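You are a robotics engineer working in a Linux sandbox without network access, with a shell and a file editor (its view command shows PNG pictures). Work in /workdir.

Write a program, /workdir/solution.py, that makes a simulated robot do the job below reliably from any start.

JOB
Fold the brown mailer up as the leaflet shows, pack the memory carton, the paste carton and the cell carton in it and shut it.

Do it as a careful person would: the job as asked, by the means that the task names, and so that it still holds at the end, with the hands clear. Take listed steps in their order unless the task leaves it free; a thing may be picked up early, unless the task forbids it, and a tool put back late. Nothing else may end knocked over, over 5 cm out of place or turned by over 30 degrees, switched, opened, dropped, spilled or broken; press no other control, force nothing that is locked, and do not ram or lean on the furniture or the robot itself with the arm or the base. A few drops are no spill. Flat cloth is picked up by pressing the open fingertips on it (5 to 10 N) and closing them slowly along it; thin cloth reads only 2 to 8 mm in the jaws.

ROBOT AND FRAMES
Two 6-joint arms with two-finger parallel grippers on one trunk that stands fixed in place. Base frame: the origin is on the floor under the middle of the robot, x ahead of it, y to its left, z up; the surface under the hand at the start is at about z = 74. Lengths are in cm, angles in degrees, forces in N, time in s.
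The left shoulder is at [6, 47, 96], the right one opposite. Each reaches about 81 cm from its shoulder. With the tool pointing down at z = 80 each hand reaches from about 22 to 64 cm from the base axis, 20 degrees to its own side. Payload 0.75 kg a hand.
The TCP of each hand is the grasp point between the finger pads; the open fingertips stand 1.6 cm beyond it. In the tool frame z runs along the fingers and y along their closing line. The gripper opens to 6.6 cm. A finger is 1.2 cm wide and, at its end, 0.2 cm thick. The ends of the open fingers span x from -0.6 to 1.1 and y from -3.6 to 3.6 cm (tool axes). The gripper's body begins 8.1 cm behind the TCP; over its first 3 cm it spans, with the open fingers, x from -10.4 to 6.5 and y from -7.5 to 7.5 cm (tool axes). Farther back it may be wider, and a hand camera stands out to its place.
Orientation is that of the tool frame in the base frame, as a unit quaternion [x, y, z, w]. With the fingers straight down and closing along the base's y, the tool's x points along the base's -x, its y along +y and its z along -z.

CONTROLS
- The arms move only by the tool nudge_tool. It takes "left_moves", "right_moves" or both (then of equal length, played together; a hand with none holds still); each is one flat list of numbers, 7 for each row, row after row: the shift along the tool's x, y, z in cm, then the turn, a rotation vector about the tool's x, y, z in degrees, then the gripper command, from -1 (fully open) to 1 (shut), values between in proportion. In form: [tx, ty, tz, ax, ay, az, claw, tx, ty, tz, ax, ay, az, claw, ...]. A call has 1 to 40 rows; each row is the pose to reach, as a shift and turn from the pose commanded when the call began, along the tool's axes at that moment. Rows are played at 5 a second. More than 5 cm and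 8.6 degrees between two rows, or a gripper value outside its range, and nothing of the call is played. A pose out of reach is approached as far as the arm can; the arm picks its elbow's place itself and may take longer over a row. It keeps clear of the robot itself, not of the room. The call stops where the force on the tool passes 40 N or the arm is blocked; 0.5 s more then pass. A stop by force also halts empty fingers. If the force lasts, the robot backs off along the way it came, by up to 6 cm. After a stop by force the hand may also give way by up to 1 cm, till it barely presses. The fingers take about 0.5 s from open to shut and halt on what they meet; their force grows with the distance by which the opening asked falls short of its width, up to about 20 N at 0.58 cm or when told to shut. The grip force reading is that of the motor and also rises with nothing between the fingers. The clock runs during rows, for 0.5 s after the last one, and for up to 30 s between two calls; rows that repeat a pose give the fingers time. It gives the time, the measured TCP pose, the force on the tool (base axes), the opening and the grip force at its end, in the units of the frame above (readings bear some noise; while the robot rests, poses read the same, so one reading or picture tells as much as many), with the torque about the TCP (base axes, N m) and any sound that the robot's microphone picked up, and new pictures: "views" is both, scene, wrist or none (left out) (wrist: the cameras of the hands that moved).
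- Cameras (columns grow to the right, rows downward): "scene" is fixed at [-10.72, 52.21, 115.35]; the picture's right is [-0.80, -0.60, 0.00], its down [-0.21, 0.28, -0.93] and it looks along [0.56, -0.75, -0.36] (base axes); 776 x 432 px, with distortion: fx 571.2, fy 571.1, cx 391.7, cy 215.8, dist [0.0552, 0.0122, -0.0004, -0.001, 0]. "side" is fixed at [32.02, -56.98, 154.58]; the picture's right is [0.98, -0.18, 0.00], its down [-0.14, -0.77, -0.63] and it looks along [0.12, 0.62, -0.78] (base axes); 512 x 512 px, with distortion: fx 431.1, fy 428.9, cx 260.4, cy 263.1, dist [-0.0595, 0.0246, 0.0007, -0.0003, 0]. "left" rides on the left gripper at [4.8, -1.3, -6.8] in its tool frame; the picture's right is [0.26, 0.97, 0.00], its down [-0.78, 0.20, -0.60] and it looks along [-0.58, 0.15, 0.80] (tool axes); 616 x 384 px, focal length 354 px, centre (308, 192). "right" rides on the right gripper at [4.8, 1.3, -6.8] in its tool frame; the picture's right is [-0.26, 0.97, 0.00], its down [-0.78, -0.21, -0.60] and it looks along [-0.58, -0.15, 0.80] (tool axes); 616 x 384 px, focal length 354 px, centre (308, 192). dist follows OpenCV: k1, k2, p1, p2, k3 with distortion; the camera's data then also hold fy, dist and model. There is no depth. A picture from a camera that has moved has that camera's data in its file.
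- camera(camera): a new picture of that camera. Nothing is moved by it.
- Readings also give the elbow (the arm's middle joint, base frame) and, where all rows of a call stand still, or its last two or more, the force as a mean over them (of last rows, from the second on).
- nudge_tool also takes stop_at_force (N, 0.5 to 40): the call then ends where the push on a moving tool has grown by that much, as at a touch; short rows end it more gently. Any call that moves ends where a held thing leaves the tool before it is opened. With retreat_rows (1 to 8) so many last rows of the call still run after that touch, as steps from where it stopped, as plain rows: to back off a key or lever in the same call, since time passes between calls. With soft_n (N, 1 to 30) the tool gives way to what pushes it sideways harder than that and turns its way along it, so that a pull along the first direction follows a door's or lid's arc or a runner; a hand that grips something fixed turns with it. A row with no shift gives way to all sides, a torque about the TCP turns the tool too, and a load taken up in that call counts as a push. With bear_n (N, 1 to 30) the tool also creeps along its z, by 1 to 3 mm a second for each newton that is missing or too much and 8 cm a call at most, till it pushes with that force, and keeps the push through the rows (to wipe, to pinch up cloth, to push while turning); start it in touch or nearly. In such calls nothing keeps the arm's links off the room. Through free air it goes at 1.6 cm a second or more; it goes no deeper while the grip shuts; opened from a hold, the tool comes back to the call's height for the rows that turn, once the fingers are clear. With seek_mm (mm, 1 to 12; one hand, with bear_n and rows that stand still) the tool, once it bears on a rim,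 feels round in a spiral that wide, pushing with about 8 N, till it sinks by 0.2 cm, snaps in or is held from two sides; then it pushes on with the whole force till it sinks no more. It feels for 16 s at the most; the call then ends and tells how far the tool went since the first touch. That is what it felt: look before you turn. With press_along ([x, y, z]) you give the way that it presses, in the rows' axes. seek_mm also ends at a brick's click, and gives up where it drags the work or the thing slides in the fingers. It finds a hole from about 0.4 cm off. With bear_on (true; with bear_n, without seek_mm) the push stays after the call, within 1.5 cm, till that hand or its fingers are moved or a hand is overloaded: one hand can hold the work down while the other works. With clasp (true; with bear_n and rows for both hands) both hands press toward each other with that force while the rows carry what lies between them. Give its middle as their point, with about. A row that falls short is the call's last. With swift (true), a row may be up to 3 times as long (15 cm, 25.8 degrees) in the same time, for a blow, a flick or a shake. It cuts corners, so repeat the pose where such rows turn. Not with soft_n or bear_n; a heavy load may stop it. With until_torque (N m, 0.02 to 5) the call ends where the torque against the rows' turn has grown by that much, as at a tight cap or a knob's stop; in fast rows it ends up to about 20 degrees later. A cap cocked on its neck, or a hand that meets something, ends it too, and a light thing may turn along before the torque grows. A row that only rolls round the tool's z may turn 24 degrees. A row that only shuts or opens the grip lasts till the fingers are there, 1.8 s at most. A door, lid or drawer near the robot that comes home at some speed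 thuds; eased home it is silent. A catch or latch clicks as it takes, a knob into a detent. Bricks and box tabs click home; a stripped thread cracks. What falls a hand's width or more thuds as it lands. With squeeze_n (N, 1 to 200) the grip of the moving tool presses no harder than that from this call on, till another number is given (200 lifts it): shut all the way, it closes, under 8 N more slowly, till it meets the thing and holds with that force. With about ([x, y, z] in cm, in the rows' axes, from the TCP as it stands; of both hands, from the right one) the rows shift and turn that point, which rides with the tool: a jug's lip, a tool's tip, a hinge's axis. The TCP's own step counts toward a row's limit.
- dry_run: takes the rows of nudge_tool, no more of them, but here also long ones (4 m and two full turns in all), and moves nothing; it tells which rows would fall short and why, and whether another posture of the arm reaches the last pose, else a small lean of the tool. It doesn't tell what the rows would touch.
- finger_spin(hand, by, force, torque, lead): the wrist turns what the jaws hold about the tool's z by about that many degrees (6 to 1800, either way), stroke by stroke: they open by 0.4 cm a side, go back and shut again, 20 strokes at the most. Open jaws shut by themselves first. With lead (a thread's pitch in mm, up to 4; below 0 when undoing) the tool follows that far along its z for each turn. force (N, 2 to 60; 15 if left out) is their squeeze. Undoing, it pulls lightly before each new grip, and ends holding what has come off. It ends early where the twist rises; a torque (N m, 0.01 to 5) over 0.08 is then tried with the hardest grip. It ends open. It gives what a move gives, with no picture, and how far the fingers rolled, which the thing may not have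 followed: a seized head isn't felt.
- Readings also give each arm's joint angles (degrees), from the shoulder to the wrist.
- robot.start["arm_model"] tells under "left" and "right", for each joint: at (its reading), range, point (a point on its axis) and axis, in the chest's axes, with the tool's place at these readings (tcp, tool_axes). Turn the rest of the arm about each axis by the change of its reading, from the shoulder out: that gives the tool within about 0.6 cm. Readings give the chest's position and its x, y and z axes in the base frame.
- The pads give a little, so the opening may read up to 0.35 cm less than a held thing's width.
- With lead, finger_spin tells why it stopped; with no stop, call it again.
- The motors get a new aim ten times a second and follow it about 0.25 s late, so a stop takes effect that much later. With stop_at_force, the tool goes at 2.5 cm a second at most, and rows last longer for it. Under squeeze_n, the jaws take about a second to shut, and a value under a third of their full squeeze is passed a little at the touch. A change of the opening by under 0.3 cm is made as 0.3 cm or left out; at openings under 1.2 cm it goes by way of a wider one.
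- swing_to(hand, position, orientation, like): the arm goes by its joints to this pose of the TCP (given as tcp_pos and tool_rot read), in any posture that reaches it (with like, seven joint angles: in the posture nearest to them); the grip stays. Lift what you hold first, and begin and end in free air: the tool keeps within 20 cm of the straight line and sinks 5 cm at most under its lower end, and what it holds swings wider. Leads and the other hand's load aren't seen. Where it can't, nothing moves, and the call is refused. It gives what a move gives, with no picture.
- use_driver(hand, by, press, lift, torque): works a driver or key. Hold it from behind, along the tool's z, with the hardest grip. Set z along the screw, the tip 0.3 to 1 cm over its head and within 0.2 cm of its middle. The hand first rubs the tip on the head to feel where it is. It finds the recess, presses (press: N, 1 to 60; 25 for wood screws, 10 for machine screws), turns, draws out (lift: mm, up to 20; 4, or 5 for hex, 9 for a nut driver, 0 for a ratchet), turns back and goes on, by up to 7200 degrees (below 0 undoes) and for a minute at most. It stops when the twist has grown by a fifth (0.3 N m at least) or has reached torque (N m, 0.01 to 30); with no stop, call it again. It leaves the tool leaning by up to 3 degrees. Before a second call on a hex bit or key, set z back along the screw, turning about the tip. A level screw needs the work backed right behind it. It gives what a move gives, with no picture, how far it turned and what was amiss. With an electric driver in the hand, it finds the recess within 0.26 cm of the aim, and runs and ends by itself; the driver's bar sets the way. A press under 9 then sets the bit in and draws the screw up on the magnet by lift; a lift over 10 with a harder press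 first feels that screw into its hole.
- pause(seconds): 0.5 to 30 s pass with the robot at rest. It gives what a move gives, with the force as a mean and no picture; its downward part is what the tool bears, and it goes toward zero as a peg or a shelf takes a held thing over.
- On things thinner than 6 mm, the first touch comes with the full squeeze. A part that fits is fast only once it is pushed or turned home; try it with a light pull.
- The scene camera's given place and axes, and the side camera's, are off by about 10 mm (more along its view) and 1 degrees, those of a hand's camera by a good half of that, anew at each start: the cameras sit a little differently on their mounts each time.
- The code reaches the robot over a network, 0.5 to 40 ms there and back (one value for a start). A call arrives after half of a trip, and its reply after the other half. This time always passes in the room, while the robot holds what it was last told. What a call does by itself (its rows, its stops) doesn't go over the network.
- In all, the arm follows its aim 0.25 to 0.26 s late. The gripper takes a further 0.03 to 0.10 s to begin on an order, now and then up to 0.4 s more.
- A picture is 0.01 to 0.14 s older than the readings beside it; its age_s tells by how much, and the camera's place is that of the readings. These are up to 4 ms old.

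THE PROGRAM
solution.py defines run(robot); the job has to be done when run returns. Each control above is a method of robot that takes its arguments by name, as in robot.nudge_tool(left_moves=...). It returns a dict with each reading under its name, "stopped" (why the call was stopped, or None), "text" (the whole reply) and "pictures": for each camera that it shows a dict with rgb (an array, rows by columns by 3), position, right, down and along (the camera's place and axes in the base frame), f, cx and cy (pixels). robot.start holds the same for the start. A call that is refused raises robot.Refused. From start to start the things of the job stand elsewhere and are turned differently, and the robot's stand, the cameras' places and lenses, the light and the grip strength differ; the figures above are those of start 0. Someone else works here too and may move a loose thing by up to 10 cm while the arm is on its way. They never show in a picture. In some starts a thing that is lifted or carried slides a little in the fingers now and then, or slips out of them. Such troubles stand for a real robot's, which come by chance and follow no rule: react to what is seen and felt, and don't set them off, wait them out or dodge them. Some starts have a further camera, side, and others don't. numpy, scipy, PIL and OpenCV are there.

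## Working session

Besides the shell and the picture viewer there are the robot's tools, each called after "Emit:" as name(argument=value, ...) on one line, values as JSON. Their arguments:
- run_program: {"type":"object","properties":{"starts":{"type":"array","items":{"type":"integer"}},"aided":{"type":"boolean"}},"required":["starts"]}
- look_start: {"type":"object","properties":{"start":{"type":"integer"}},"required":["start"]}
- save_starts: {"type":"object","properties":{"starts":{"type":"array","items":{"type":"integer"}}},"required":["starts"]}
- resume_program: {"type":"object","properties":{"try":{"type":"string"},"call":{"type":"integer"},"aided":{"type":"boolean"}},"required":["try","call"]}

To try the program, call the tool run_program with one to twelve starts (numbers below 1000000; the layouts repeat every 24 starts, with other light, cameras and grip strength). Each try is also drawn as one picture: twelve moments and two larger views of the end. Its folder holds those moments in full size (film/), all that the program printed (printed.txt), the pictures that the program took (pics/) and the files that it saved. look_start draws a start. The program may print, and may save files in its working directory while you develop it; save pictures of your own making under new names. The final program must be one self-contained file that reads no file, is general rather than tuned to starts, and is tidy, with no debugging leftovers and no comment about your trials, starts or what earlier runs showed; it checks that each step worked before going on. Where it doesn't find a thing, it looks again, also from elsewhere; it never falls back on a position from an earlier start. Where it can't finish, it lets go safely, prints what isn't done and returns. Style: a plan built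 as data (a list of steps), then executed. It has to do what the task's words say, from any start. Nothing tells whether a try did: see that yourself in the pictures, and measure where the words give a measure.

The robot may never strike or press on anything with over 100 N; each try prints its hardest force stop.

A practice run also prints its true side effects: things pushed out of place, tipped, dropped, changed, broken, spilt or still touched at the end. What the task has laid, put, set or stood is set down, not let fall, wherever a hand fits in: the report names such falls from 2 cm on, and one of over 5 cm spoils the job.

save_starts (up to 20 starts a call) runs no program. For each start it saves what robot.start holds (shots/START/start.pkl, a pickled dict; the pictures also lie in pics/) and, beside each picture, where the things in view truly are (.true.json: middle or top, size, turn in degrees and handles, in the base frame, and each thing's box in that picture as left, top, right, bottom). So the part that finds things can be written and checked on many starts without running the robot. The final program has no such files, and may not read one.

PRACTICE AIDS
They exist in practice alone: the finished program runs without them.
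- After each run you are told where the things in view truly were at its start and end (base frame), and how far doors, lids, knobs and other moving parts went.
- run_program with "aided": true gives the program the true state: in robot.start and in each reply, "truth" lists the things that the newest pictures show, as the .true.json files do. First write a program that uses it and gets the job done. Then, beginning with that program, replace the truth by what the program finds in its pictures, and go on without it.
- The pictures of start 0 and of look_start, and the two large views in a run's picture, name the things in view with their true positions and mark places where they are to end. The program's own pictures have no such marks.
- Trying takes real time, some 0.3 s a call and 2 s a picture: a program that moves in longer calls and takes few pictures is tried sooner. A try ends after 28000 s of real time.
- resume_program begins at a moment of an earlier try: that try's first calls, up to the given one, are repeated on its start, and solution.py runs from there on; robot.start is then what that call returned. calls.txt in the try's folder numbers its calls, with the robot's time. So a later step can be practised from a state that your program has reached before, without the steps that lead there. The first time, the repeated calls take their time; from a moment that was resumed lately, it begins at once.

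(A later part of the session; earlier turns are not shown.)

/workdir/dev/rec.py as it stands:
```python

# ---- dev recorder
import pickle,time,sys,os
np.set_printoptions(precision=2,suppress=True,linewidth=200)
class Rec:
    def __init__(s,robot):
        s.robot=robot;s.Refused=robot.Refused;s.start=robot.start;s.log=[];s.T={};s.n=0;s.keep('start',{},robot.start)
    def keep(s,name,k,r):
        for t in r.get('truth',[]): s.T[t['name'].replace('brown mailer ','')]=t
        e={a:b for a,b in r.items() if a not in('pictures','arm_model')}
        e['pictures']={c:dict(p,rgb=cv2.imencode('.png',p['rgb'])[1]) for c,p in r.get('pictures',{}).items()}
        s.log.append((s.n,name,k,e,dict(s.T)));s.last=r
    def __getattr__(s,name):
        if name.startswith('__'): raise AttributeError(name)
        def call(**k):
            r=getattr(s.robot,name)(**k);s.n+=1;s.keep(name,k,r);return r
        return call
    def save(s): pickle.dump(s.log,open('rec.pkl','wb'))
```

```bash
cd /workdir; cat src/fold.py
```

```text
# ---------------------------------------------------------------- a hand at work

class Worker:
    """One hand. Poses about the mailer are written for the left hand; the right one mirrors them."""

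    def __init__(self, bench, side):
        self.bench, self.side, self.body, self.arm = bench, side, bench.body, bench.body[side]

    def pose(self, *args, **options):
        return frame_at(self.bench.mailer.place, self.side)(*args, **options)

    def move(self, *poses, **options):
        self.body.move(**options, **{self.side: list(poses)})

    def swing(self, pose, dwell=0):
        self.body.swing(dwell, **{self.side: pose})

    def choose(self, poses, *choices, **options):
        return self.body.choose(self.side, poses, *choices, **options)

    def own(self, panel):
        return f"{self.side} {panel}"

    def approach(self, pose):
        """Goes to a pose near the mailer. Unless the other hand holds it, it may have been moved meanwhile."""
        self.swing(pose, dwell=0 if self.bench.holder else 2)
        if not self.bench.holder:
            self.bench.confirm(self.side)

    def expect(self, angles):
        """Names the creases about to be worked, each with the angles at which it may end; the likeliest first."""
        self.bench.outcomes = [dict(zip(angles, choice)) for choice in product(*angles.values())]

    def withdraw(self):
        self.bench.stand_by(self.side)
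        self.bench.inspect()

    def touch(self, pose, force, step=0.4):
        self.move(pose.raised(1.6))
        self.move(pose.raised(0.5), pose.pushing(force), step=step, dwell=1)

    def let_go(self):
        """Comes away from whatever the hand touches or pinches."""
        hand = self.arm.goal
        if hand.tip[2] < TABLE + STAND_BY[0][2] - 1 or hand.shut or self.arm.width < 1:
            loose = hand.opened(min(self.arm.width + 3, OPEN) if hand.shut else hand.width)
            back = 3 if hand.shut else 0
            self.move(hand.raised(0), loose, loose, loose.backed(back).raised(2),
                      loose.backed(back + 2).raised(7), squeeze=200)
        self.bench.stand_by(self.side)


def release(bench):
    if bench.holder:
        worker, bench.holder = bench.holder[0], None
        worker.let_go()


def steer(bench, goal):
    """One stage of the blank's way to a place, with fingertips that press on it."""
    body, force = bench.body, 9
    end, ways = next_stage(bench, bench.mailer.place[:3], goal, hindrance(bench, *bench.cartons.values()))
    body.swing(2, **{side: way[0].raised(6) for side, way in ways.items()})
    bench.confirm(*ways)
    body.move(**{side: way[0].raised(1.5) for side, way in ways.items()})
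    body.move(step=0.4, dwell=1, **{side: [way[0].raised(0.5), way[0].pushing(force)] for side, way in ways.items()})
    body.move(step=1, dwell=1, **{side: [
        replace(hand, push=force * (ahead / max(2 * np.linalg.norm(ahead), 0.2) - (0, 0, 1)))
        for hand, ahead in zip(way, np.gradient([hand.tip for hand in way], axis=0))] for side, way in ways.items()})
    body.move(**{side: [way[-1].pushing(force), way[-1].raised(0.7), way[-1].raised(6)] for side, way in ways.items()})
    bench.mailer.place[:3] = end
    bench.stand_by(*ways)
    bench.inspect()


# ---------------------------------------------------------------- folding
# Folded card springs back, so each crease is bent well past its place and kept there a while.

ENDS = {"back": 1, "front": -1}
EAR_LENGTH = 4.55


class Folder(Worker):
    """The holds and strokes that make the box."""

    def hold(self, way):
        release(self.bench)
        way(self)
        self.bench.holder = self, way
        self.bench.inspect()

    def press(self, spot, angles, force):
        self.approach(self.pose((*spot, 6), aim(*angles)))
        self.touch(self.pose((*spot, 0.35), aim(*angles)), force)

    def press_floor(self):
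        """Bears on the floor with the hand turned so that both walls can rise beside it."""
        def poses(camera):
            return [self.pose((-1.5, 1, z), aim(-80, 45, camera)) for z in (0.35, 6)]

        self.press((-1.5, 1), (-80, 45, *self.choose(poses, (15, 25, 0, 35, -12, 45))), 14)

    def press_side(self):
        self.press((1, 13.5), (-90, 43, 180), 18)

    def wall_grip(self, width, part=0.0, place=None):
        """Jaws round the front wall, `part` of the way from upright to how it leans."""
        frame = frame_at(self.bench.mailer.place if place is None else place, self.side)
        lean = part * 5 * cos(self.bench.folds["front wall"])
        return frame((-WALL_X - lean, 3, 4.2), aim(-90, 40, 90), width, shut=width <= CARD)

    def pinch_wall(self, force=8):
        grip = self.wall_grip
        self.approach(grip(4, 1).raised(9))
        self.move(grip(4, 1).raised(3), grip(4, 1), grip(2.5, 0.5), grip(1.5))
        self.move(grip(CARD), dwell=3)
        self.move(grip(CARD).pushing(force), dwell=1)
        if not 0.1 < self.arm.width < 0.7:
            raise Failed("the front wall isn't between the fingers")

    def drag_box(self, goal):
        self.pinch_wall(force=0)
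        start = self.bench.mailer.place[:3]
        places = np.linspace(start, start + (*(goal - start)[:2], wrap(goal[2] - start[2])), 6)
        self.move(*(self.wall_grip(CARD, place=place) for place in places), step=1, turn=4, dwell=3)
        self.bench.mailer.place[:3] = goal
        self.let_go()
        self.bench.inspect()

    def ear_frame(self, end, x, wall=None):
        """Axes on the crease of an ear: y out along the flat ear, z off its wall."""
        name, sign = f"{end} wall", SIDES[self.side]
        axes, shift = self.bench.mailer.folded({} if wall is None else {name: wall}).frames()[name]
        return Frame(shift + axes @ vec(x * ENDS[end], EAR_Y * sign, 0), axes * (1, sign, 1))

    def scoop_ear(self, end):
        """One fingertip stands by the crease; the other takes the ear's edge, close to the table, and turns it up."""
        def pose(lean, angle=-2.5, shut=False):
            axes = rot_x(angle) @ rot_y(-lean) @ aim(90, 0, 180)
            return self.ear_frame(end, 8)((0, -1.3, CARD), axes, EAR_LENGTH + 0.9 if shut else OPEN, -1, shut=shut)

        pose = partial(pose, *self.choose(lambda lean: [pose(lean), pose(lean, 38, True)], (0, 5, 10, 15, -8)))
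        self.approach(pose().raised(6))
        self.expect({self.own(f"{end} ear"): (17, 0)})
        self.touch(pose(), 10, step=0.3)
        self.move(pose(shut=True).pushing(10), dwell=6, squeeze=7)
        self.move(*(pose(angle, True).pushing(10) for angle in (-5, -5, 38)), turn=7.5)
        loose = replace(pose(38), width=OPEN)
        self.move(loose.raised(1), loose.raised(1), loose.raised(6), squeeze=200)
        self.withdraw()

    def lift_wall(self, end):
        """Slips a finger under the bent ear, pinches it, and lifts its wall by it."""
        ear, wall = (self.bench.folds[name] for name in (self.own(f"{end} ear"), f"{end} wall"))
        along, top, rest = aim(-90, 40, 180)[:, 2], 65, 29

        def edge(angle):
            return vec(0, EAR_LENGTH * cos(angle), CARD / 2 + EAR_LENGTH * sin(angle))

        def under(x, pitch, angle=ear, out=0.0, up=0.0):
            tip = edge(angle) + along * min((edge(ear)[2] - CARD) / cos(40), 2) + (0, out, up)
            return self.ear_frame(end, x)(tip, aim(-90, 40, 180) @ rot_y(pitch * ENDS[end]), 3.3, 1)

        def grip(x, pitch, angle, width=CARD, force=0.0):
            return self.ear_frame(end, x, angle)((0, 1.22, 1.6), aim(-90, 40, 180) @ rot_y(pitch * ENDS[end]),
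                                                 width, 0, (0, 0, force), width <= CARD)

        way = self.choose(lambda *way: [under(*way, out=2.2), grip(*way, wall), grip(*way, top)],
                          (8.2, 7.2), (25, 18, 10, 2))
        under, grip = partial(under, *way), partial(grip, *way)
        self.approach(under(out=2.2, up=6))
        self.expect({f"{end} wall": (27, 14, 0), self.own(f"{end} ear"): (24, 5)})
        self.move(under(out=2.2, up=1.5))
        self.move(under(out=2.2, up=0.3), under(out=1.2), under(out=-0.3),
                  *(under(angle) for angle in (25, 35) if angle > ear), grip(wall, 2), step=0.7)
        self.move(grip(wall), dwell=3)
        self.move(*(grip(angle, force=4) for angle in np.linspace(wall + 7, top, 9)), dwell=1)
        self.move(*(grip(top + (rest - top) * part, force=4 - 4 * part) for part in np.linspace(0, 1, 6)))
        loose = grip(rest, 2.5)
        self.move(loose, loose, loose.backed(4), loose.backed(4).raised(5))
        self.withdraw()

    def fork(self, angle, force=0.0, y=None, gap=0.0, low=True, width=4.0):
        """Open jaws round the side of the lid, whose back rests on one fingertip."""
        radius = 8.6 if low else np.interp(angle, (30, 88, 114), (18, 18.6, 8.6))
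        y = np.interp(angle, (60, 90), (6.2 if low else 4, 6.2)) if y is None else y
        along = aim(np.interp(angle, (30, 88, 114, 143), (-70, -90, -82, -80)),
                    np.interp(angle, (88, 114, 143), (64, 58, 56)), 0)[:, 2]
        normal = vec(-sin(angle), 0, cos(angle))
        tip = vec(WALL_X + radius * cos(angle), y, CARD / 2 + radius * sin(angle)) - (CARD / 2 + gap) * normal
        return self.pose(tip, facing(along, normal), width, -1, normal * force)

    def sweep_back(self, top=143, seconds=15):
        """Leads the back wall over by the lid: far out while it is low, near its crease from upright on."""
        folds = self.bench.folds
        low = folds["back wall"] > 55
        start = folds["back wall"] + folds["lid"] * (0.3 if low else 0.65)
        fork = partial(self.fork, low=low, width=5 if top < 100 else 4)
        self.approach(fork(start, y=17 if low else 12, gap=2).raised(4))
        self.expect({"back wall": (86, 72, 58, 43, 28), "lid": (0, 20), **({self.own("back ear"): (0,)} if top > 100 else {})})
        self.move(fork(start, y=15 if low else 11, gap=2), fork(start, gap=2), fork(start))
        self.move(*(fork(angle, min((angle - start) / 20, np.interp(angle, (90, 114, 140), (1.5, 2.8, 4))))
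                    for angle in np.linspace(start, top, 2 + int((top - start) / 7))), step=2)
        self.body.wait(seconds)
        self.move(*(fork(angle, (angle - 83) / 25, low=True) for angle in np.linspace(top, 83, 2 + (top - 83) // 9)),
                  fork(83, gap=2, low=True), fork(83, y=16, gap=2, low=True))
        self.withdraw()

    def sweep_front(self, top=143, seconds=10):
        """The shut fingers push the front wall over from outside."""
        def pose(angle, force=0.0, gap=0.0):
            x, z = ((6.22 * cos(angle) + 0.45, 6.22 * sin(angle) - 1.3) if angle <= 90 else
                    (4.9 * cos(angle) + 0.45 * sin(angle), 4.9 * sin(angle) - 0.35 * cos(angle)))
            return self.pose((-WALL_X - x - gap, -5, CARD / 2 + z), aim(0, 22, 180),
                             push=force * vec(sin(angle), 0, cos(angle)))

        start = self.bench.folds["front wall"]
        self.approach(pose(start, gap=1).raised(7))
        self.expect({"front wall": (84, 65, 46, 28), self.own("front ear"): (0,)})
        self.move(pose(start, gap=1))
        self.move(*(pose(angle, min(4, (angle - start) / 9)) for angle in np.linspace(start, top, 12)))
        self.body.wait(seconds)
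        self.move(*(pose(angle, (angle - 85) / 17) for angle in np.linspace(top, 85, 5)[1:]),
                  pose(78, gap=1), pose(78, gap=1).raised(9))
        self.withdraw()

    def fold_ear(self, end):
        """The shut fingers lead an ear in about its crease. At the back they begin low, since the
        wall gives way, and the gripper has to be in front of the lid's wing before it goes in."""
        sign, back = ENDS[end], end == "back"
        hinge = 5.3 + 2.5 * cos(self.bench.folds[f"{end} wall"])

        def pose(angle, force=0.0, gap=0.55, out=0.0):
            radius, z, tilt, azimuth = (np.interp(angle, (20, 42, 75), values) for values in (
                (3.7, 3.4, 3.1), (1.9, 2, 3.3), (54, 55, 60), (-86, -78, -72)))
            x = np.interp(angle, (60, 130), (hinge, 6.4))
            if not back:
                x, z, tilt, azimuth = hinge, 3.5, 61, -90
            y = EAR_Y + out + radius * cos(angle) + 0.3 * sin(angle)
            return self.pose((sign * (x - radius * sin(angle) + gap * cos(angle)), y, z), aim(azimuth, tilt, azimuth - 90),
                             push=-force * vec(sign * cos(angle), sin(angle), 0))

        self.approach(pose(0, gap=2.4, out=3.5).raised(5))
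        self.expect({self.own(f"{end} ear"): (92, 65, 35, 5), f"{end} wall": (70, 85) if back else (88,)})
        self.move(pose(0, gap=2.4, out=3).raised(0.5), pose(0, gap=2.2), step=2)
        self.move(pose(0, 2.5), pose(20, 2.5), pose(42, 2.5), step=1.2, dwell=1)
        self.move(*(pose(angle, 2) for angle in np.linspace(58, 162 if back else 138, 7)), step=1.2)
        self.body.wait(8)
        self.move(*map(pose, (135, 120, 105, 85, 70)), pose(70).backed(6), pose(70).backed(7).raised(6), step=1.2)
        self.withdraw()

    def lift_side(self):
        """A finger pad takes the flat side's outer edge and lifts it by friction."""
        def pose(y, z, inward=0.0, down=0.0):
            return self.pose((-2.5, y, z), aim(-90, 20, 180), 3, 1, (0, -inward, -down))

        def arc(angle, force=0.0, out=0.0):
            radius = np.interp(angle, (0, 3, 6, 10, 15, 22, 30, 60), (12.98, 12.96, 12.9, 12.75, 12.5, 12.2, 12, 11.8))
            return pose(SIDE_Y + radius * cos(angle) + out, 0.1 + radius * sin(angle),
                        force * cos(angle), force * sin(angle) / 2)

        self.approach(pose(EDGE_Y + 1.2, 6))
        self.expect({self.own("outer wall"): (32, 16, 0)})
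        self.touch(pose(EDGE_Y + 1.2, 0.1), 2)
        self.move(pose(EDGE_Y + 1, 0.1, 1.5, 2), pose(EDGE_Y, 0.1, 1.5, 2), pose(EDGE_Y, 0.1, 4, 2), step=0.3, dwell=1)
        self.move(*(arc(angle, 4) for angle in (1, 3, 6, 10, 15, 22, 30, 41, 52, 63, 74)), dwell=5)
        self.move(arc(59, out=1.2), arc(44, out=2.5), arc(29, out=3.7), arc(29, out=3.7).raised(4))
        self.withdraw()

    def roll_pose(self, lean, outer, top, inner, force=2.5, gap=0.0):
        """One fingertip on the inner wall's back; the other comes to lie outside the outer wall."""
        angle = outer + top + inner
        along = np.interp(angle, (55, 140, 200, 235), (3.2, 3.2, 4, 4.2))
        y, z, _ = (vec(SIDE_Y, CARD / 2, 0) + (TOP_Y - SIDE_Y) * heading(outer) + (INNER_Y - TOP_Y) * heading(outer + top)
                   + along * heading(angle) + (CARD / 2 + 0.26 * max(sin(angle), 0) + gap) * heading(angle - 90))
        tilt = np.interp(angle, (55, 120, 200, 250), (45, 32, 14, 0))
        axes = rot_y(np.interp(angle, (55, 150), (0, -lean))) @ aim(-90, tilt, 180)
        return self.pose((-0.7, y, max(z, CARD)), axes, np.interp(angle, (125, 170, 195, 225), (0, 6, 6, 4.4)), -1,
                         force * vec(0, -sin(angle), cos(angle)))

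    def roll_side(self):
        """Rolls the side wall up and over the ears, pinches it flat and slides its tab home."""
        def pinch(lean, y, z, tilt, width, force, shut=True):
            return self.pose((-0.7, y, z), rot_y(-lean) @ aim(-90, tilt, 180), width, -1, (0, force, 0), shut)

        lean, = self.choose(lambda lean: [pinch(lean, 6, 2.1, -6, 2.9, 0)], (21, 25, 29, 33))
        pinch, roll = partial(pinch, lean), partial(self.roll_pose, lean)
        creases = [self.own(name) for name in ("outer wall", "wall top", "inner wall")]
        start, clicks = vec(*(self.bench.folds[name] for name in creases)), self.body.clicks
        under, out = roll(*start, 0, 1.5), self.bench.mailer.axes[:, 1] * SIDES[self.side]
        self.approach(under.moved(5.5 * out).raised(5))
        self.bench.outcomes = [dict(zip(creases, angles)) for angles in (
            (90, 85, 95), (70, 60, 70), (47, 53, 44), (40, 25, 20), (25, 5, 10))]
        self.move(under.moved(4 * out).raised(0.5), under)
        self.move(*(roll(*start + vec(91 - start[0], 8, 8) * part, 1.5 * part) for part in np.linspace(0, 1, 5)), step=1.5)
        self.move(*(roll(91, top, 12) for top in (45, 60, 75, 85)), step=1.5)
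        self.move(*(roll(91, 90, inner) for inner in (20, 32, 45)), step=1)
        self.move(pinch(5.4, 2.7, 0, 4, 2, False), pinch(6.3, 2.1, -6, 2.9, 3, False), step=1)
        self.move(pinch(6.6, 2.1, -6, 2.4, 3), dwell=3)
        self.move(pinch(7.6, 2.6, 0, 1.4, 5), pinch(8, 3, 5, 1, 5), turn=3, dwell=3)
        self.move(pinch(8, 2.6, 0, 1, 0), dwell=1)
        self.move(pinch(8, 2.6, 0, 1, 0), dwell=3, squeeze=7)
        self.move(pinch(8, 1.4, 0, 1, 0).pushing(16), step=0.3, dwell=3)
        loose = self.arm.goal.opened(3)
        self.move(loose, loose, loose.backed(7), loose.backed(7).raised(4), squeeze=200)
        if self.body.clicks > clicks:
            self.bench.lock(self.side)
        self.withdraw()

    def seat_side(self):
        """Presses on the rolled wall's top till its tab clicks into the slot."""
        top, clicks = self.pose((0, 8.5, 6.7), rot_y(-21) @ aim(-90, 0, 180)), self.body.clicks
        self.approach(top.raised(6))
        self.touch(top, 10)
        self.move(top.pushing(14), dwell=3)
        self.move(top.raised(1), top.raised(6))
        self.withdraw()
        if self.body.clicks > clicks or self.bench.folds[self.own("outer wall")] > 84:
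            self.bench.lock(self.side)

    def fold_wing(self):
        def pose(angle, force=0.0, gap=0.55, radius=4.3):
            azimuth = np.interp(angle, (20, 110), (-90, -70))
            tip = WALL_X - radius * sin(angle) + gap * cos(angle), WING_Y + radius * cos(angle) + 0.4 * sin(angle), 11.6
            return self.pose(tip, aim(azimuth, 75, azimuth - 90), push=-force * heading(angle))

        self.approach(pose(0, gap=2, radius=9))
        self.expect({self.own("wing"): (98, 75, 50, 25, 0)})
        self.move(pose(0, gap=2))
        self.move(*(pose(angle, 2.7) for angle in np.linspace(0, 158, 13)), step=1.3)
        self.body.wait(8)
        self.move(*map(pose, (150, 130, 110, 90, 75)), pose(75).backed(5), step=1.5)
        self.withdraw()

    def fold_tuck(self):
        """Pinches the tuck from above and turns it forward."""
        def pose(lean, lid, tuck, force=0.0, width=CARD):
            axes = rot_y(-lid - tuck - min(force, max(tuck, 0))) @ aim(-90, lean, 90)
            return self.pose(on_tuck(lid, tuck, 2) + (0, 2, 0), axes, width, shut=width <= CARD).pushing(force)

        lid, tuck = self.bench.folds["lid"], self.bench.folds["tuck"]
        way = np.linspace((lid, tuck), (-3, 96), 14)
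        pose = partial(pose, *self.choose(lambda lean: [pose(lean, *angles) for angles in way], (0, 6, 12, 18)))
        self.approach(self.pose(on_tuck(lid, tuck, 7.3) + (0, 2, 0), aim(-40, max(tuck, 0) + 20, 90), 5))
        self.expect({"tuck": (55, 30, 5), "lid": (0, 15)})
        self.move(pose(lid, tuck, width=4))
        self.move(pose(lid, tuck), dwell=3)
        self.move(*(pose(*angles, 6) for angles in way))
        self.body.wait(10)
        self.move(pose(-2, 90, 4), pose(-1, 75, 2), pose(0, 60))
        loose = pose(0, 60, width=4)
        self.move(loose, loose, loose.backed(7))
        self.withdraw()

    def shut_lid(self):
        """Open jaws straddle the corner of lid and tuck, bend the tuck in and lead it
        behind the front wall; then the fingertip that rests on the lid presses it shut."""
        def corner(lean, lid, tuck, gap, force):
            tilt, spot = max(0, lid - 25), on_tuck(lid, tuck, 3.8, CARD / 2)
            depth = CARD / 2 - (spot - on_tuck(lid, tuck, 0)) @ vec(cos(lid), 0, sin(lid))
            axes = rot_y(-tilt) @ aim(-90, lean, 90)
            return self.pose(spot, axes, depth / cos(lid - tilt) + gap, -1).pushing(force)

        tucks = np.linspace(self.bench.folds["tuck"] + 5, 118, 5)
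        lean, = self.choose(lambda lean: [corner(lean, 0, tucks[0], 0.6, 0).raised(5)], (0, 6, 12, 18))
        corner = partial(corner, lean)
        self.approach(corner(0, tucks[0], 0.6, 0).raised(5))
        self.expect({"lid": (90, 78, 62, 45, 28, 10), "tuck": (92, 60)})
        self.move(corner(0, tucks[0], 0.6, 0).raised(1),
                  *(corner(0, tuck, 0.6, force) for tuck, force in zip(tucks, (0, 3, 4, 5, 6))),
                  *(corner(lid, 120, 0.4, 6) for lid in (8, 16, 25)), step=1.2)
        self.move(corner(25, 122, -0.2, 4), squeeze=11, dwell=3)
        self.move(*(corner(lid, 122, -0.2, 4) for lid in (35, 45, 52, 59, 64)), step=1.5)
        self.move(self.on_lid(75, 4, 25, 4.5), self.on_lid(76, 5), squeeze=200, step=1.2)
        self.push_lid(80, 12)

    def on_lid(self, lid, force, tilt=8, width=OPEN):
        return self.pose(on_tuck(lid, 0, 6.5 - LID_LENGTH, CARD / 2), aim(0, tilt, 90), width, 1,
                         -force * vec(cos(lid), 0, sin(lid)))

    def push_lid(self, lid, force):
        self.move(self.on_lid(lid, 7), self.on_lid(90, force), step=1.2, dwell=5)
        self.body.wait(5)
        self.move(*(self.on_lid(90, 0).raised(height) for height in (0, 1, 9)))
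        self.withdraw()

    def press_lid(self):
        """Presses home a lid whose tuck is in."""
        lid = self.bench.folds["lid"]
        self.approach(self.on_lid(lid, 0).raised(6))
        self.expect({"lid": (90, lid)})
        self.move(self.on_lid(lid, 0).raised(1))
        self.push_lid(lid, 18)


def on_tuck(lid, tuck, along, off=0.0):
    """A point `along` the tuck from its crease and `off` its back, with the back wall upright."""
    def way(angle):
        return vec(-sin(angle), 0, cos(angle))

    return (vec(WALL_X, 0, CARD / 2 + WALL_HEIGHT) + LID_LENGTH * way(lid)
            + along * way(lid + tuck) + off * way(lid + tuck - 90))
```

```bash
cd /workdir; cat src/bench.py src/plan.py
```

```text
# ---------------------------------------------------------------- the bench

# Where the mailer's floor lies best for both arms.
WORK = vec(41, -10, 0)

# Poses of a left hand about that place: its tip and its aim.
SURVEY = (((-2, 23, 24), (0, 5, 180)), ((-5, 25, 24), (180, 20, 180)), ((-2, 17, 15), (-90, 28, 180)),
          ((-4, 15, 14), (-100, 36, 150)), ((-2, 21, 19), (-90, 10, 90)), ((4, 21, 22), (-80, 25, 25)))
STAND_BY = ((-4, 21, 18), (-95, 27, 140))


def frame_at(place, side):
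    """Axes on the table, mirrored so that y points to that hand's side."""
    return Frame(vec(*place[:2], TABLE), rot_z(place[2]) * (1, SIDES[side], 1))


def stand_by_pose(side):
    """Where a hand is out of the way and sees its side of the mailer."""
    tip, angles = STAND_BY
    return frame_at(WORK, side)(tip, aim(*angles), OPEN)


def near(place, goal, slack=1.0):
    return np.hypot(*place[:2] - goal[:2]) < 1.3 * slack and abs(wrap(place[2] - goal[2])) < 4 * slack


class Bench:
    """What is known of the things on the table, and the means to look at them."""

    def __init__(self, robot):
        self.body = Body(robot)
        self.mounts = {name: np.zeros(6) for name in robot.start["pictures"]}
        self.mailer = Mailer(WORK)
        self.cartons = {name: Carton(name, WORK) for name in CARTONS}
        self.table = self.tables = self.flat_place = self.holder = None
        self.gauges, self.blanks = [], []
        self.locked, self.barred, self.outcomes = set(), set(), [{}]

    @property
    def folds(self):
        return self.mailer.folds

    def view(self, name):
        reply = self.body.robot.camera(camera=name)
        return View(name, reply["pictures"][name], self.body, self.mounts[name])

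    def stand_by(self, *sides):
        self.body.swing(dwell=3, **{side: stand_by_pose(side) for side in sides})

    def step_aside(self, side):
        """Leaves the whole table to the other hand."""
        self.body.swing(**{side: frame_at((0, 0, 0), side)((36, 40, 24), aim(-90, 15, 140), OPEN)})

    def survey(self):
        """Pictures of the table from the fixed cameras and from several places with each hand."""
        views = []
        for tip, angles in SURVEY:
            self.body.swing(dwell=3, **{side: frame_at(WORK, side)(tip, aim(*angles), OPEN) for side in SIDES})
            views += [self.view(name) for name in (SIDES if views else self.mounts)]
        self.stand_by(*SIDES)
        return views + [self.view(side) for side in SIDES]

    def find_mounts(self, views):
        """Learns from the fingers in the pictures how each hand's camera sits."""
        self.gauges, self.blanks = [], []
        for side in SIDES:
            fingers = [FingerSighting(view) for view in views if view.arm is self.body[side]][1:4]
            unknowns = unknown(self.mounts[side], (0.5, 0.5, 0.8, 0.5, 0.5, 0.5), (3, 4, 5, 0, 1, 2), 0)
            adjust_from(0.6 * CUBE, fingers, unknowns, (1, 1, 0.6, 0.4, 0.25, 0.15, 0.1, 0.1))
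            self.gauges += fingers
        for view in views:
            view.masked = view.robot_mask()

    def calibrate(self, views, reaches):
        """Fits the arms' and cameras' errors to pictures of the flat blank. True if all then agree."""
        blanks = self.blanks + [self.mailer.at(*self.mailer.place[:3])]
        sightings = [Sighting(view, blanks[-1], self.cartons.values()) for view in views]
        unknowns = [entry for blank in blanks for entry in unknown(blank.place, (9, 9, 20))]
        for name, mount in self.mounts.items():
            unknowns += unknown(mount, (0.5,) * 5 + (0.8,) if name in SIDES else (1,) * 5 + (1.5,), expected=0)
        for arm in self.body.arms.values():
            unknowns += unknown(arm.offset, (0.7, 0.7, 0.7, 3, 3, 3), expected=0)
            unknowns += unknown(arm.shift, (0.7, 0.7, 0.2), expected=0)
        adjust(self.gauges + sightings, unknowns, reaches)
        for arm in self.body.arms.values():
            arm.goal = arm.now()
        self.mailer.place[:] = blanks[-1].place
        sound = sum(share([sighting]) < 0.5 for sighting in sightings) < 3
        if sound:
            self.gauges, self.blanks = self.gauges + sightings, blanks
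        return sound

    def find_carton(self, name, views, centre=WORK, span=50):
        """Seeks a carton, lying flat or on its side, within `span` of a place. True if its edges are there."""
        carton, steps, fits = self.cartons[name], np.arange(-span, span, 1.5), []
        xs, ys = centre[0] + steps, centre[1] + steps
        carton.shape(CARTONS[name])
        search(carton, views, xs[(xs > 18) & (xs < 80)], ys, np.arange(0, 180, 22.5))
        for size, doubt in ((CARTONS[name], 0), (CARTONS[name][[0, 2, 1]], 0.1)):
            carton.shape(size)
            fits.append((self.fit_carton(name, views, (0, 45, 90, 135)) - doubt, carton.place.copy(), size))
        seen, carton.place[:], size = max(fits, key=lambda fit: fit[0])
        carton.shape(size)
        return seen > 0.5

    def fit_carton(self, name, views, turns=(0,), spreads=(40, 3, 3), reaches=(2, 1.5, 1, 0.7, 0.5, 0.3)):
        """Fits a carton to the pictures, and gives the part of its outline that they show."""
        carton = self.cartons[name]
        others = [self.mailer] + [other for other in self.cartons.values() if other is not carton]
        sightings = [Sighting(view, carton, others) for view in views]
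        adjust_from(np.c_[list(turns)], sightings, unknown(carton.place, spreads, (2, 0, 1, 3, 4, 5)), reaches)
        return share(sightings)

    def look_at_carton(self, name, side):
        """Brings a carton's place up to date, and looks about for it where it isn't plainly there."""
        carton, views = self.cartons[name], [self.view(side)]
        before = carton.place.copy()
        if self.fit_carton(name, views) > 0.7:
            return
        views += [self.view(camera) for camera in self.mounts if camera != side]
        if not (self.find_carton(name, views, before, 15) or self.find_carton(name, self.survey())):
            carton.place[:] = before
            raise Failed(f"the {name} carton isn't in sight")

    def look_at_load(self, name, side):
        """Sees how a carton sits in the fingers."""
        if self.fit_carton(name, [self.view(side)], spreads=(3, 1, 1, 0.7, 8, 2)) < 0.5:
            raise Failed(f"the {name} carton doesn't sit well in the fingers")

    def inspect(self, cameras=None):
        """Brings the mailer's place and folds up to date."""
        self.track([self.view(name) for name in cameras or self.mounts])

    def seek_mailer(self):
        try:
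            self.inspect()
        except Failed:
            self.track(self.survey())

    def confirm(self, *sides):
        """A last look before a hand touches the mailer."""
        before = self.mailer.place.copy()
        self.inspect((*sides, "scene"))
        if not near(self.mailer.place, before):
            raise Failed("the mailer has been moved")

    def track(self, views):
        """Fits the mailer to the pictures, from each of the states in which the last stroke may have left it."""
        mailer, before, outcomes = self.mailer, self.mailer.folded({}), self.outcomes
        sightings = [Sighting(view, mailer, self.cartons.values()) for view in views]
        fits = [self.fit_mailer(sightings, before, outcome) for outcome in outcomes]
        if max(fit[1] for fit in fits) < 0.7:
            steps, moved = np.arange(-14, 14.1, 2), before.folded(outcomes[0])
            search(moved, views, before.place[0] + steps, before.place[1] + steps, before.place[2] + 5 * steps)
            fits += [self.fit_mailer(sightings, before.at(*moved.place), outcome) for outcome in outcomes]
        _, seen, best = max(fits, key=lambda fit: fit[0] + 3 * (fit is fits[0]))
        mailer.become(best if seen > 0.5 else before)
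        if seen <= 0.5:
            raise Failed("the mailer isn't where it should be")
        self.outcomes = [{}]

    def fit_mailer(self, sightings, start, outcome):
        """Gives how well the fit agrees with the pictures, which part of its outline they show, and the fit."""
        mailer = self.mailer
        mailer.become(start.folded(outcome))
        loose = [name for name in CREASES if name in outcome or mailer.folds[name] and not self.fixed(name)]
        unknowns = unknown(mailer.place, (3, 3, 10))
        unknowns += unknown(mailer.folds, [8 if name in outcome else 3 for name in loose], loose)
        adjust(sightings, unknowns, (3, 2, 1.5, 1, 0.7, 0.5, 0.4))
        mailer.folds["lid"] = min(mailer.folds["lid"], 92)
        return agreement(sightings), share(sightings), mailer.folded({})

    def lock(self, side):
        self.locked.add(side)
        self.outcomes = [{}]
        self.folds.update({crease: 90.0 for crease in CREASES if self.fixed(crease) or crease == "back wall"})

    def fixed(self, crease):
        """Whether the crease is part of a side wall that has been locked."""
        side, panel = (crease + " ").split(" ", 1)
        return side in self.locked and "wing" not in panel


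# ---------------------------------------------------------------- the plan

@dataclass
class Step:
    """`act` is tried till `done` holds; the steps that it needs are seen to before each try."""
    what: str
    act: Callable
    done: Callable
    needs: tuple = ()
    tries: int = 3
    vital: bool = True


def take_stock(bench):
    """Finds the blank and the cartons, learns the robot's errors from them and chooses where to work."""
    views = bench.survey()
    bench.find_mounts(views)
    search(bench.mailer, views, np.arange(24, 68, 2), np.arange(-48, 20, 2), np.arange(0, 360, 10))
    if not bench.calibrate(views, (6, 5, 4, 3, 2, 1.5, 1, 0.7, 0.5, 0.4)):
        raise Failed("the blank isn't in sight")
    for name in CARTONS:
        if not bench.find_carton(name, views):
            raise Failed(f"the {name} carton isn't in sight")
    bench.table, bench.tables = bare_tables(views, bench.mailer, bench.cartons.values())
    bench.flat_place = flat_place(bench)


def measure_up(bench):
    """Learns the robot's errors anew at the place where it will fold."""
    if not bench.calibrate(bench.survey(), (2, 1.5, 1, 0.7, 0.5, 0.4)):
        raise Failed("the blank isn't in sight")


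def make_first(moves):
    move = next(filter(None, moves), None)
    if move is None:
        raise Failed("there is no way to move a carton")
    move()


def in_box(bench, name):
    corners = (bench.cartons[name].gather("corners") - bench.mailer.origin) @ bench.mailer.axes
    return (np.abs(corners) < (WALL_X + 0.5, SIDE_Y, WALL_HEIGHT)).all()


def make_plan(bench):
    folders = {side: Folder(bench, side) for side in SIDES}
    packers = [Packer(bench, side) for side in ("right", "left")]
    left, right, packer = folders["left"], folders["right"], packers[0]

    def folded(*marks):
        """Whether any of the creases, given with an angle each, has passed it."""
        return lambda: any(bench.folds[name] > angle for name, angle in marks)

    hands_off = Step("let go of the mailer", partial(release, bench), lambda: not bench.holder)

    def in_the_way():
        area = ~grown(~work_area(bench), 0.5)
        return [name for name, carton in bench.cartons.items() if (footprint(carton) & area).any()]

    def clear_one():
        area = ~grown(work_area(bench), 0.5)
        far = [name for name, carton in bench.cartons.items()
               if not any(any(hand.grips(carton, hand.room(name))) for hand in packers)]
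        make_first(find_move(bench, packers, name, area) for name in far + in_the_way())

    def placed(goal, slack):
        """The step that keeps the mailer at the place that `goal` gives."""
        def act():
            if bench.folds["front wall"] < 60:
                steer(bench, goal())
            else:
                folders["left" if bench.mailer.place[1] > WORK[1] + 3 else "right"].drag_box(goal())

        return Step("bring the mailer to its place", act, lambda: near(bench.mailer.place, goal(), slack), (hands_off,), 9)

    at_flat_place, at_box_place = placed(lambda: bench.flat_place, 1.8), placed(lambda: WORK, 1.2)

    def held(folder, way, place=at_box_place):
        return Step("hold the mailer", partial(folder.hold, way), lambda: bench.holder == (folder, way), (place,))

    def steadied(side):
        return held(folders[OTHER[side]], Folder.pinch_wall)

    ears_bent = {end: Step(f"bend up the {end} ear", partial(right.scoop_ear, end),
                           folded((f"right {end} ear", 10), (f"{end} wall", 17)), (hands_off, at_flat_place), 6)
                 for end in ENDS}
    walls_lifted = {end: Step(f"lift the {end} wall", partial(right.lift_wall, end), folded((f"{end} wall", 17)),
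                              (ears_bent[end], held(left, Folder.press_floor, at_flat_place)))
                    for end in ENDS}

    def ear_in(side, end):
        return Step(f"fold the {side} {end} ear in", partial(folders[side].fold_ear, end),
                    folded((f"{side} {end} ear", 76), (f"{side} outer wall", 15)), (steadied(side),))

    def side_wall(side):
        folder, outer = folders[side], f"{side} outer wall"
        lifted = Step(f"lift the {side} side", folder.lift_side, folded((outer, 18)), (steadied(side),))
        upright = Step("set the back wall upright", partial(folder.sweep_back, 92, 3),
                       folded(("back wall", 82)), (steadied(side),), tries=1, vital=False)
        rolled = Step(f"roll the {side} side wall over", folder.roll_side,
                      lambda: bench.folds[outer] > 80 and bench.folds[f"{side} wall top"] > 50,
                      (lifted, upright, steadied(side)))
        return Step(f"lock the {side} side wall", folder.seat_side, lambda: side in bench.locked, (rolled,))

    def unpacked():
        return [name for name in CARTONS if not in_box(bench, name)]

    def packing_move(name):
        """The move that packs a carton or brings it nearer to the packing hand, if there is one."""
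        grips = partial(packer.grips, room=packer.room(name), leans=PACKING_LEANS)
        for way in grips(bench.cartons[name]):
            return partial(packer.pack, name, way)
        return find_move(bench, packers, name, within_reach("right", 68), lambda moved: any(grips(moved, margin=0.5)))

    side_held = held(left, Folder.press_side, at_flat_place)
    tuck_bent = Step("bend the tuck", right.fold_tuck, folded(("tuck", 40)), (hands_off, at_box_place))
    return [
        Step("find the things", partial(take_stock, bench), lambda: bench.table is not None),
        Step("move the cartons out of the way", clear_one, lambda: not in_the_way(), tries=14),
        placed(lambda: bench.flat_place, 1),
        Step("measure up", partial(measure_up, bench), lambda: len(bench.blanks) > 1),
        *ears_bent.values(),
        *walls_lifted.values(),
        Step("raise the back wall", right.sweep_back, folded(("back wall", 70)), (side_held,)),
        at_box_place,
        Step("raise the front wall", right.sweep_front, folded(("front wall", 74)), (held(left, Folder.press_side),)),
        ear_in("left", "back"), ear_in("left", "front"), ear_in("right", "front"), ear_in("right", "back"),
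        side_wall("right"), side_wall("left"),
        Step("pack the cartons", lambda: make_first(map(packing_move, unpacked())), lambda: not unpacked(),
             (hands_off, at_box_place), 20),
        *(Step(f"bend the {side} wing in", folders[side].fold_wing, folded((f"{side} wing", 88)), (steadied(side),))
          for side in ("right", "left")),
        tuck_bent,
        Step("shut the lid", right.shut_lid, folded(("lid", 72)), (tuck_bent, hands_off)),
        Step("press the lid home", right.press_lid, folded(("lid", 87))),
    ]


def recover(bench):
    """Lets go of everything, last with the hand that holds the mailer, and looks at what there is."""
    holding, bench.holder = bench.holder and bench.holder[0].side, None
    for side in sorted(SIDES, key=lambda side: side == holding):
        with suppress(Failed):
            Worker(bench, side).let_go()
    if bench.table is not None:
        with suppress(Failed):
            bench.seek_mailer()


def achieve(bench, step):
    """Does a step and what it needs. False if it can't be done."""
    for _ in range(step.tries):
        if step.done():
            return True
        if not all(achieve(bench, need) for need in step.needs):
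            return False
        try:
            if not step.done():
                step.act()
        except Failed as trouble:
            print(f"Trouble with '{step.what}': {trouble}.")
            recover(bench)
    return step.done() or not step.vital


def run(robot):
    bench = Bench(robot)
    plan = make_plan(bench)
    for index, step in enumerate(plan):
        if not achieve(bench, step):
            recover(bench)
            print("Not done:", "; ".join(later.what for later in plan[index:]))
            return
    print("The mailer is folded, packed and shut.")
```

```bash
cd /workdir; cat dev/lg.sh dev/d.py dev/aid.py dev/x.sh; ls runs | tail -12; ls runs/067_start96
```

```text
#!/bin/bash
# lg.sh run_glob [from-call]: compact log
for d in /workdir/runs/$1; do echo "== $(basename $d)"; python3 - "$d/log.txt" "${2:-0}" "${3:-9999}" <<'P'
import sys,re
o='';last=None
for l in open(sys.argv[1]):
    m=re.match(r'\s*#(\d+)',l)
    if m and not int(sys.argv[2])<=int(m[1])<=int(sys.argv[3]): continue
    l=l.rstrip()
    if l.startswith('#'): o+='\n'+l.replace(' the ',' ').replace('mailer','M')+':';continue
    l=re.sub(r' t\d+ cpu[\d.]+','',l).strip().replace(',0.0,0.0,0.0]',']').replace(' tilt0','').replace(' True','')
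    m=re.search(r' M\[(.*?)\] e\[(.*?)\]',l)
    if m:
        p,e=[[float(x) for x in g.split(',')] for g in m.groups()];s=''
        if not last or max(abs(p[0]-last[0][0]),abs(p[1]-last[0][1]),abs(p[2]-last[0][2])/4)>.55: s+=f' M[{m[1]}]';last=[p,last and last[1]]
        if not last[1] or max(abs(e[0]-last[1][0]),abs(e[1]-last[1][1]),abs(e[2])/6)>.25: s+=f' e[{m[2]}]';last[1]=last[1] or e
        l=l.replace(m[0],s)
    if re.fullmatch(r'#\d+',l): continue
    o+=' '+l
print(o.strip())
P
done
# d.py run from to [side]: per-call details in the mailer's frame
exec(open('/workdir/dev/v.py').read())
_a=open('/workdir/dev/aid.py').read();exec(_a[_a.index('def short'):_a.index('Worker.__eq__')])
def load(run):
    R=Replay(run);S=pickle.load(open(f'/workdir/runs/{run}/states.pkl','rb'));return R,S
def bench_at(R,S,s,n):
    st=dict(R.get(0),pictures=S['pictures'])
    for h in SIDES:
        a=s['arms'][h];st.update({h+'_tcp_pos':a['read'][0],h+'_tool_rot':Rotation.from_matrix(a['read'][1]).as_quat(),h+'_grip_width':a['width'],h+'_wrist_force':a['force']})
    B=Bench(Rb(st));restore(B,pickle.loads(pickle.dumps(s)));return B
def views_at(R,B,n,k):
    i=[e[0] for e in R.log].index(n);V=[]
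    for j in range(i-k+1,i+1):
        for c,p in R.get(j)['pictures'].items(): V.append(View(c,p,B.body,B.mounts[c]))
    return V
def details(run,a,b,sides=None):
    R,S=load(run);tr=[t for t in S['tracks'] if 'creases' in t and 'brown mailer' in t['F']];t=min(tr,key=lambda t:abs(t['n']-a));B=bench_at(R,S,t['state'],a)
    g=np.median([u['place'][:2]-u['F']['brown mailer']['centre'][:2] for u in sorted(tr,key=lambda t:abs(t['n']-a))[:5]],0);said={}
    for n,name,k,e,T in R.log:
        if not a<=n<=b or name=='camera': continue
        m=T['brown mailer'];p=tplace(m,1);o=vec(*p[:2]+g,74);M=rot_z(p[2]);s=f"#{n} M{p[0]:.1f},{p[1]:.1f},{p[2]:.0f}"+(f",t{m['tilt']}" if m['tilt'] else '')
        for c,v in T.items():
            if 'now' in v and abs(said.get(c,0)-v['now'])>1.5: said[c]=v['now'];s+=f" {short(tname(c))}={v['now']:.0f}"
        for h in SIDES:
            if h+'_moves' in k or sides and h[0] in sides:
                A=B.body[h];A.take(e);s+=f" |{h[0]}{len(k.get(h+'_moves',[]))//7} w{A.width:.1f} "+' '.join(str((M.T@(A.now(f).tip-o)).round(1).tolist()).replace(' ','') for f in((1,-1) if A.width>.5 else(0,)))+f" F{(M.T@A.force).round().astype(int).tolist()}".replace(', ',',')
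        print(s,*[l for l in e['text'].split('\n') if 'hear' in l],str(e['stopped'] or '')[:60])
if __name__=='__main__' and len(sys.argv)>3 and sys.argv[0].endswith('d.py'): details(sys.argv[1],int(sys.argv[2]),int(sys.argv[3]),*sys.argv[4:])

# ---- dev: logging, truth override, resume
import builtins
AID=globals().get('AID',False);RESUME=globals().get('RESUME');UPTO=globals().get('UPTO');FROM=globals().get('FROM')
STATES={};TRACKS=[];LOGF=open('log.txt','w')
def log(*a): builtins.print(*a,file=LOGF,flush=True)
def short(n): return ''.join(w[0] for w in n.split()).upper().replace('LW','Lw').replace('RW','Rw') if 'wing' in n else ''.join(w[0] for w in n.split()).upper()
def tname(n): return n.replace('lid wing','wing').replace('tuck flap','tuck')
def tplace(t,m=0): return vec(*t['centre'][:2],wrap(t['yaw']+90*m))
def state(B):
    return pickle.loads(pickle.dumps(dict(mounts=B.mounts,place=B.mailer.place,folds=B.folds,cartons={n:c.place for n,c in B.cartons.items()},
        table=None if B.table is None else np.packbits([B.table,B.tables]),flat=B.flat_place,blanks=[b.place for b in B.blanks],locked=B.locked,clicks=B.body.clicks,
        holder=B.holder and (B.holder[0].side,B.holder[1].__name__),T=B.body.robot.T,
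        arms={h:dict(offset=a.offset,shift=a.shift,drift=a.drift,lens=a.lens,command=a.command,read=a.read,width=a.width,force=a.force,goal=dict(a.goal.__dict__)) for h,a in B.body.arms.items()})))
def restore(B,s,folders=None):
    B.mounts=s['mounts'];B.mailer.place[:]=s['place'];B.folds.update(s['folds']);B.flat_place=s['flat'];B.blanks=[Mailer(p) for p in s['blanks']];B.locked=s['locked']
    for n,p in s['cartons'].items(): B.cartons[n].place[:]=p
    if s['table'] is not None: B.table,B.tables=np.unpackbits(s['table'])[:2*CELLS[...,0].size].reshape(2,*CELLS.shape[:2])>0
    for h,d in s['arms'].items(): B.body[h].__dict__.update(d,goal=Hand(**d['goal']))
    B.holder=s['holder'] and (Folder(B,s['holder'][0]),getattr(Folder,s['holder'][1]))
Worker.__eq__=lambda a,b:a.side==b.side
def fresh(R,k):
    F={}
    for e in R.log[-k:]:
        for t in e[3].get('truth',[]): F[tname(t['name'].replace('brown mailer ',''))]=t
    return F
_track=Bench.track;SAID={}
def track(B,views):
    outcomes=B.outcomes;R=B.body.robot;s=state(B);t0=time.process_time();err=None;creases=list(outcomes[0])
    try: _track(B,views)
    except Failed as e: err=e
    F=fresh(R,len(views));TRACKS.append(dict(n=R.n,k=len(views),creases=creases,outcomes=outcomes,state=s,F=F,place=B.mailer.place.copy(),folds=dict(B.folds)))
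    o=f'  #{R.n} t{B.body.reply["time_s"]:.0f} cpu{time.process_time()-t0:.1f}'
    if 'brown mailer' in F:
        m=F['brown mailer'];p=tplace(m,1);d=B.mailer.place[:3]-p;d[2]=wrap(d[2]);o+=f" M{p.round(1).tolist()} e{d.round(1).tolist()}"+(f" tilt{m['tilt']}" if m['tilt'] else '')
    for n in CREASES:
        if n in F:
            v=F[n]['now'];d=B.folds[n]-v
            if abs(SAID.get(n,0)-v)>2.5 or abs(d)>5 or n in creases: o+=f' {short(n)}={v:.0f}'+(f'({d:+.0f})' if abs(d)>3 else '');SAID[n]=v
            if AID: B.folds[n]=v
        elif n in creases: o+=f' {short(n)}=?({B.folds[n]:.0f})'
    log(o.replace(', ',','),err or '')
    if err and not AID: raise err
Bench.track=track
_fit=Bench.fit_carton
def fit_carton(B,name,views,*a,**k):
    R=B.body.robot;s=state(B);ok=_fit(B,name,views,*a,**k);t=R.T.get(name+' carton');c=B.cartons[name];o=f'  #{R.n} {name}{"" if c.size[1]>c.size[2] else "/side"} {ok:.2f} {c.place.round(1).tolist()}'
    TRACKS.append(dict(n=R.n,k=len(views),carton=name,state=s,F=fresh(R,len(views)),place=c.place.copy(),a=a,kw=k))
    if t:
        d=np.r_[c.point(0,0,c.size[2]/2)-t['centre'],(c.place[2]-t['yaw']+90)%180-90];o+=f" e{d.round(1).tolist()} tilt{t['tilt']}"
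    log(o.replace(', ',','));return ok
Bench.fit_carton=fit_carton
_note=Body.note
def note(b,r):
    _note(b,r);x=[l for l in r['text'].split('\n') if 'hear' in l]
    if x or r['stopped']: log(f'  #{b.robot.n}',*x,str(r['stopped'] or '')[:110])
Body.note=note
_achieve=achieve
def achieve(B,step):
    if not hasattr(step,'raw'):
        step.raw=step.act
        def act():
            R=B.body.robot;STATES[R.n]=dict(state(B),top=B.top);log(f'#{R.n} {step.what}')
            try: step.raw()
            except Failed as e: log(f'  #{R.n} FAILED {e}');raise
        step.act=act
    return _achieve(B,step)
def print(*a): pass
def run(robot):
    R=Rec(robot);first=0
    if RESUME:
        old=pickle.load(open(f'/workdir/runs/{RESUME[0]}/states.pkl','rb'));s=old['states'][RESUME[1]];R.n=RESUME[1];R.T=s['T'];first=s['top']
        R.start=dict(robot.start,pictures=old['pictures'])
        for h in SIDES:
            a=s['arms'][h];R.start.update({h+'_tcp_pos':a['read'][0],h+'_tool_rot':Rotation.from_matrix(a['read'][1]).as_quat(),h+'_grip_width':a['width'],h+'_wrist_force':a['force']})
        R.start.setdefault('time_s',0)
    B=Bench(R);end='END'
    if RESUME: restore(B,s)
    try:
        if 'job' in globals(): B.top=first;job(B)
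        else:
            for B.top,step in enumerate(make_plan(B)):
                if B.top<first: continue
                if step.what==UPTO: STATES[R.n]=dict(state(B),top=B.top);break
                if not achieve(B,step): recover(B);end='NOT DONE '+step.what;break
    except Exception:
        import traceback;end=traceback.format_exc()[-600:]
    finally:
        log(f'#{R.n}',end);builtins.print(end);R.save()
        pickle.dump(dict(states=STATES,tracks=TRACKS,pictures={c:dict(p,rgb=None) for c,p in R.start['pictures'].items()}),open('states.pkl','wb'))
#!/bin/bash
# x.sh [job.py ...]: solution = src/* (+ recorder + jobs)
cd /workdir; cat src/{core,model,sight,bench,layout,fold,pack,plan}.py > solution.py
if [ -n "$1" ]; then cat dev/rec.py "$@" >> solution.py; fi
066_start7
066_start9
067_start101
067_start103
067_start106
067_start107
067_start109
067_start111
067_start116
067_start96
067_start97
067_start99
calls.txt
film
film.png
log.txt
pics
printed.txt
rec.pkl
solution.py
states.pkl
```

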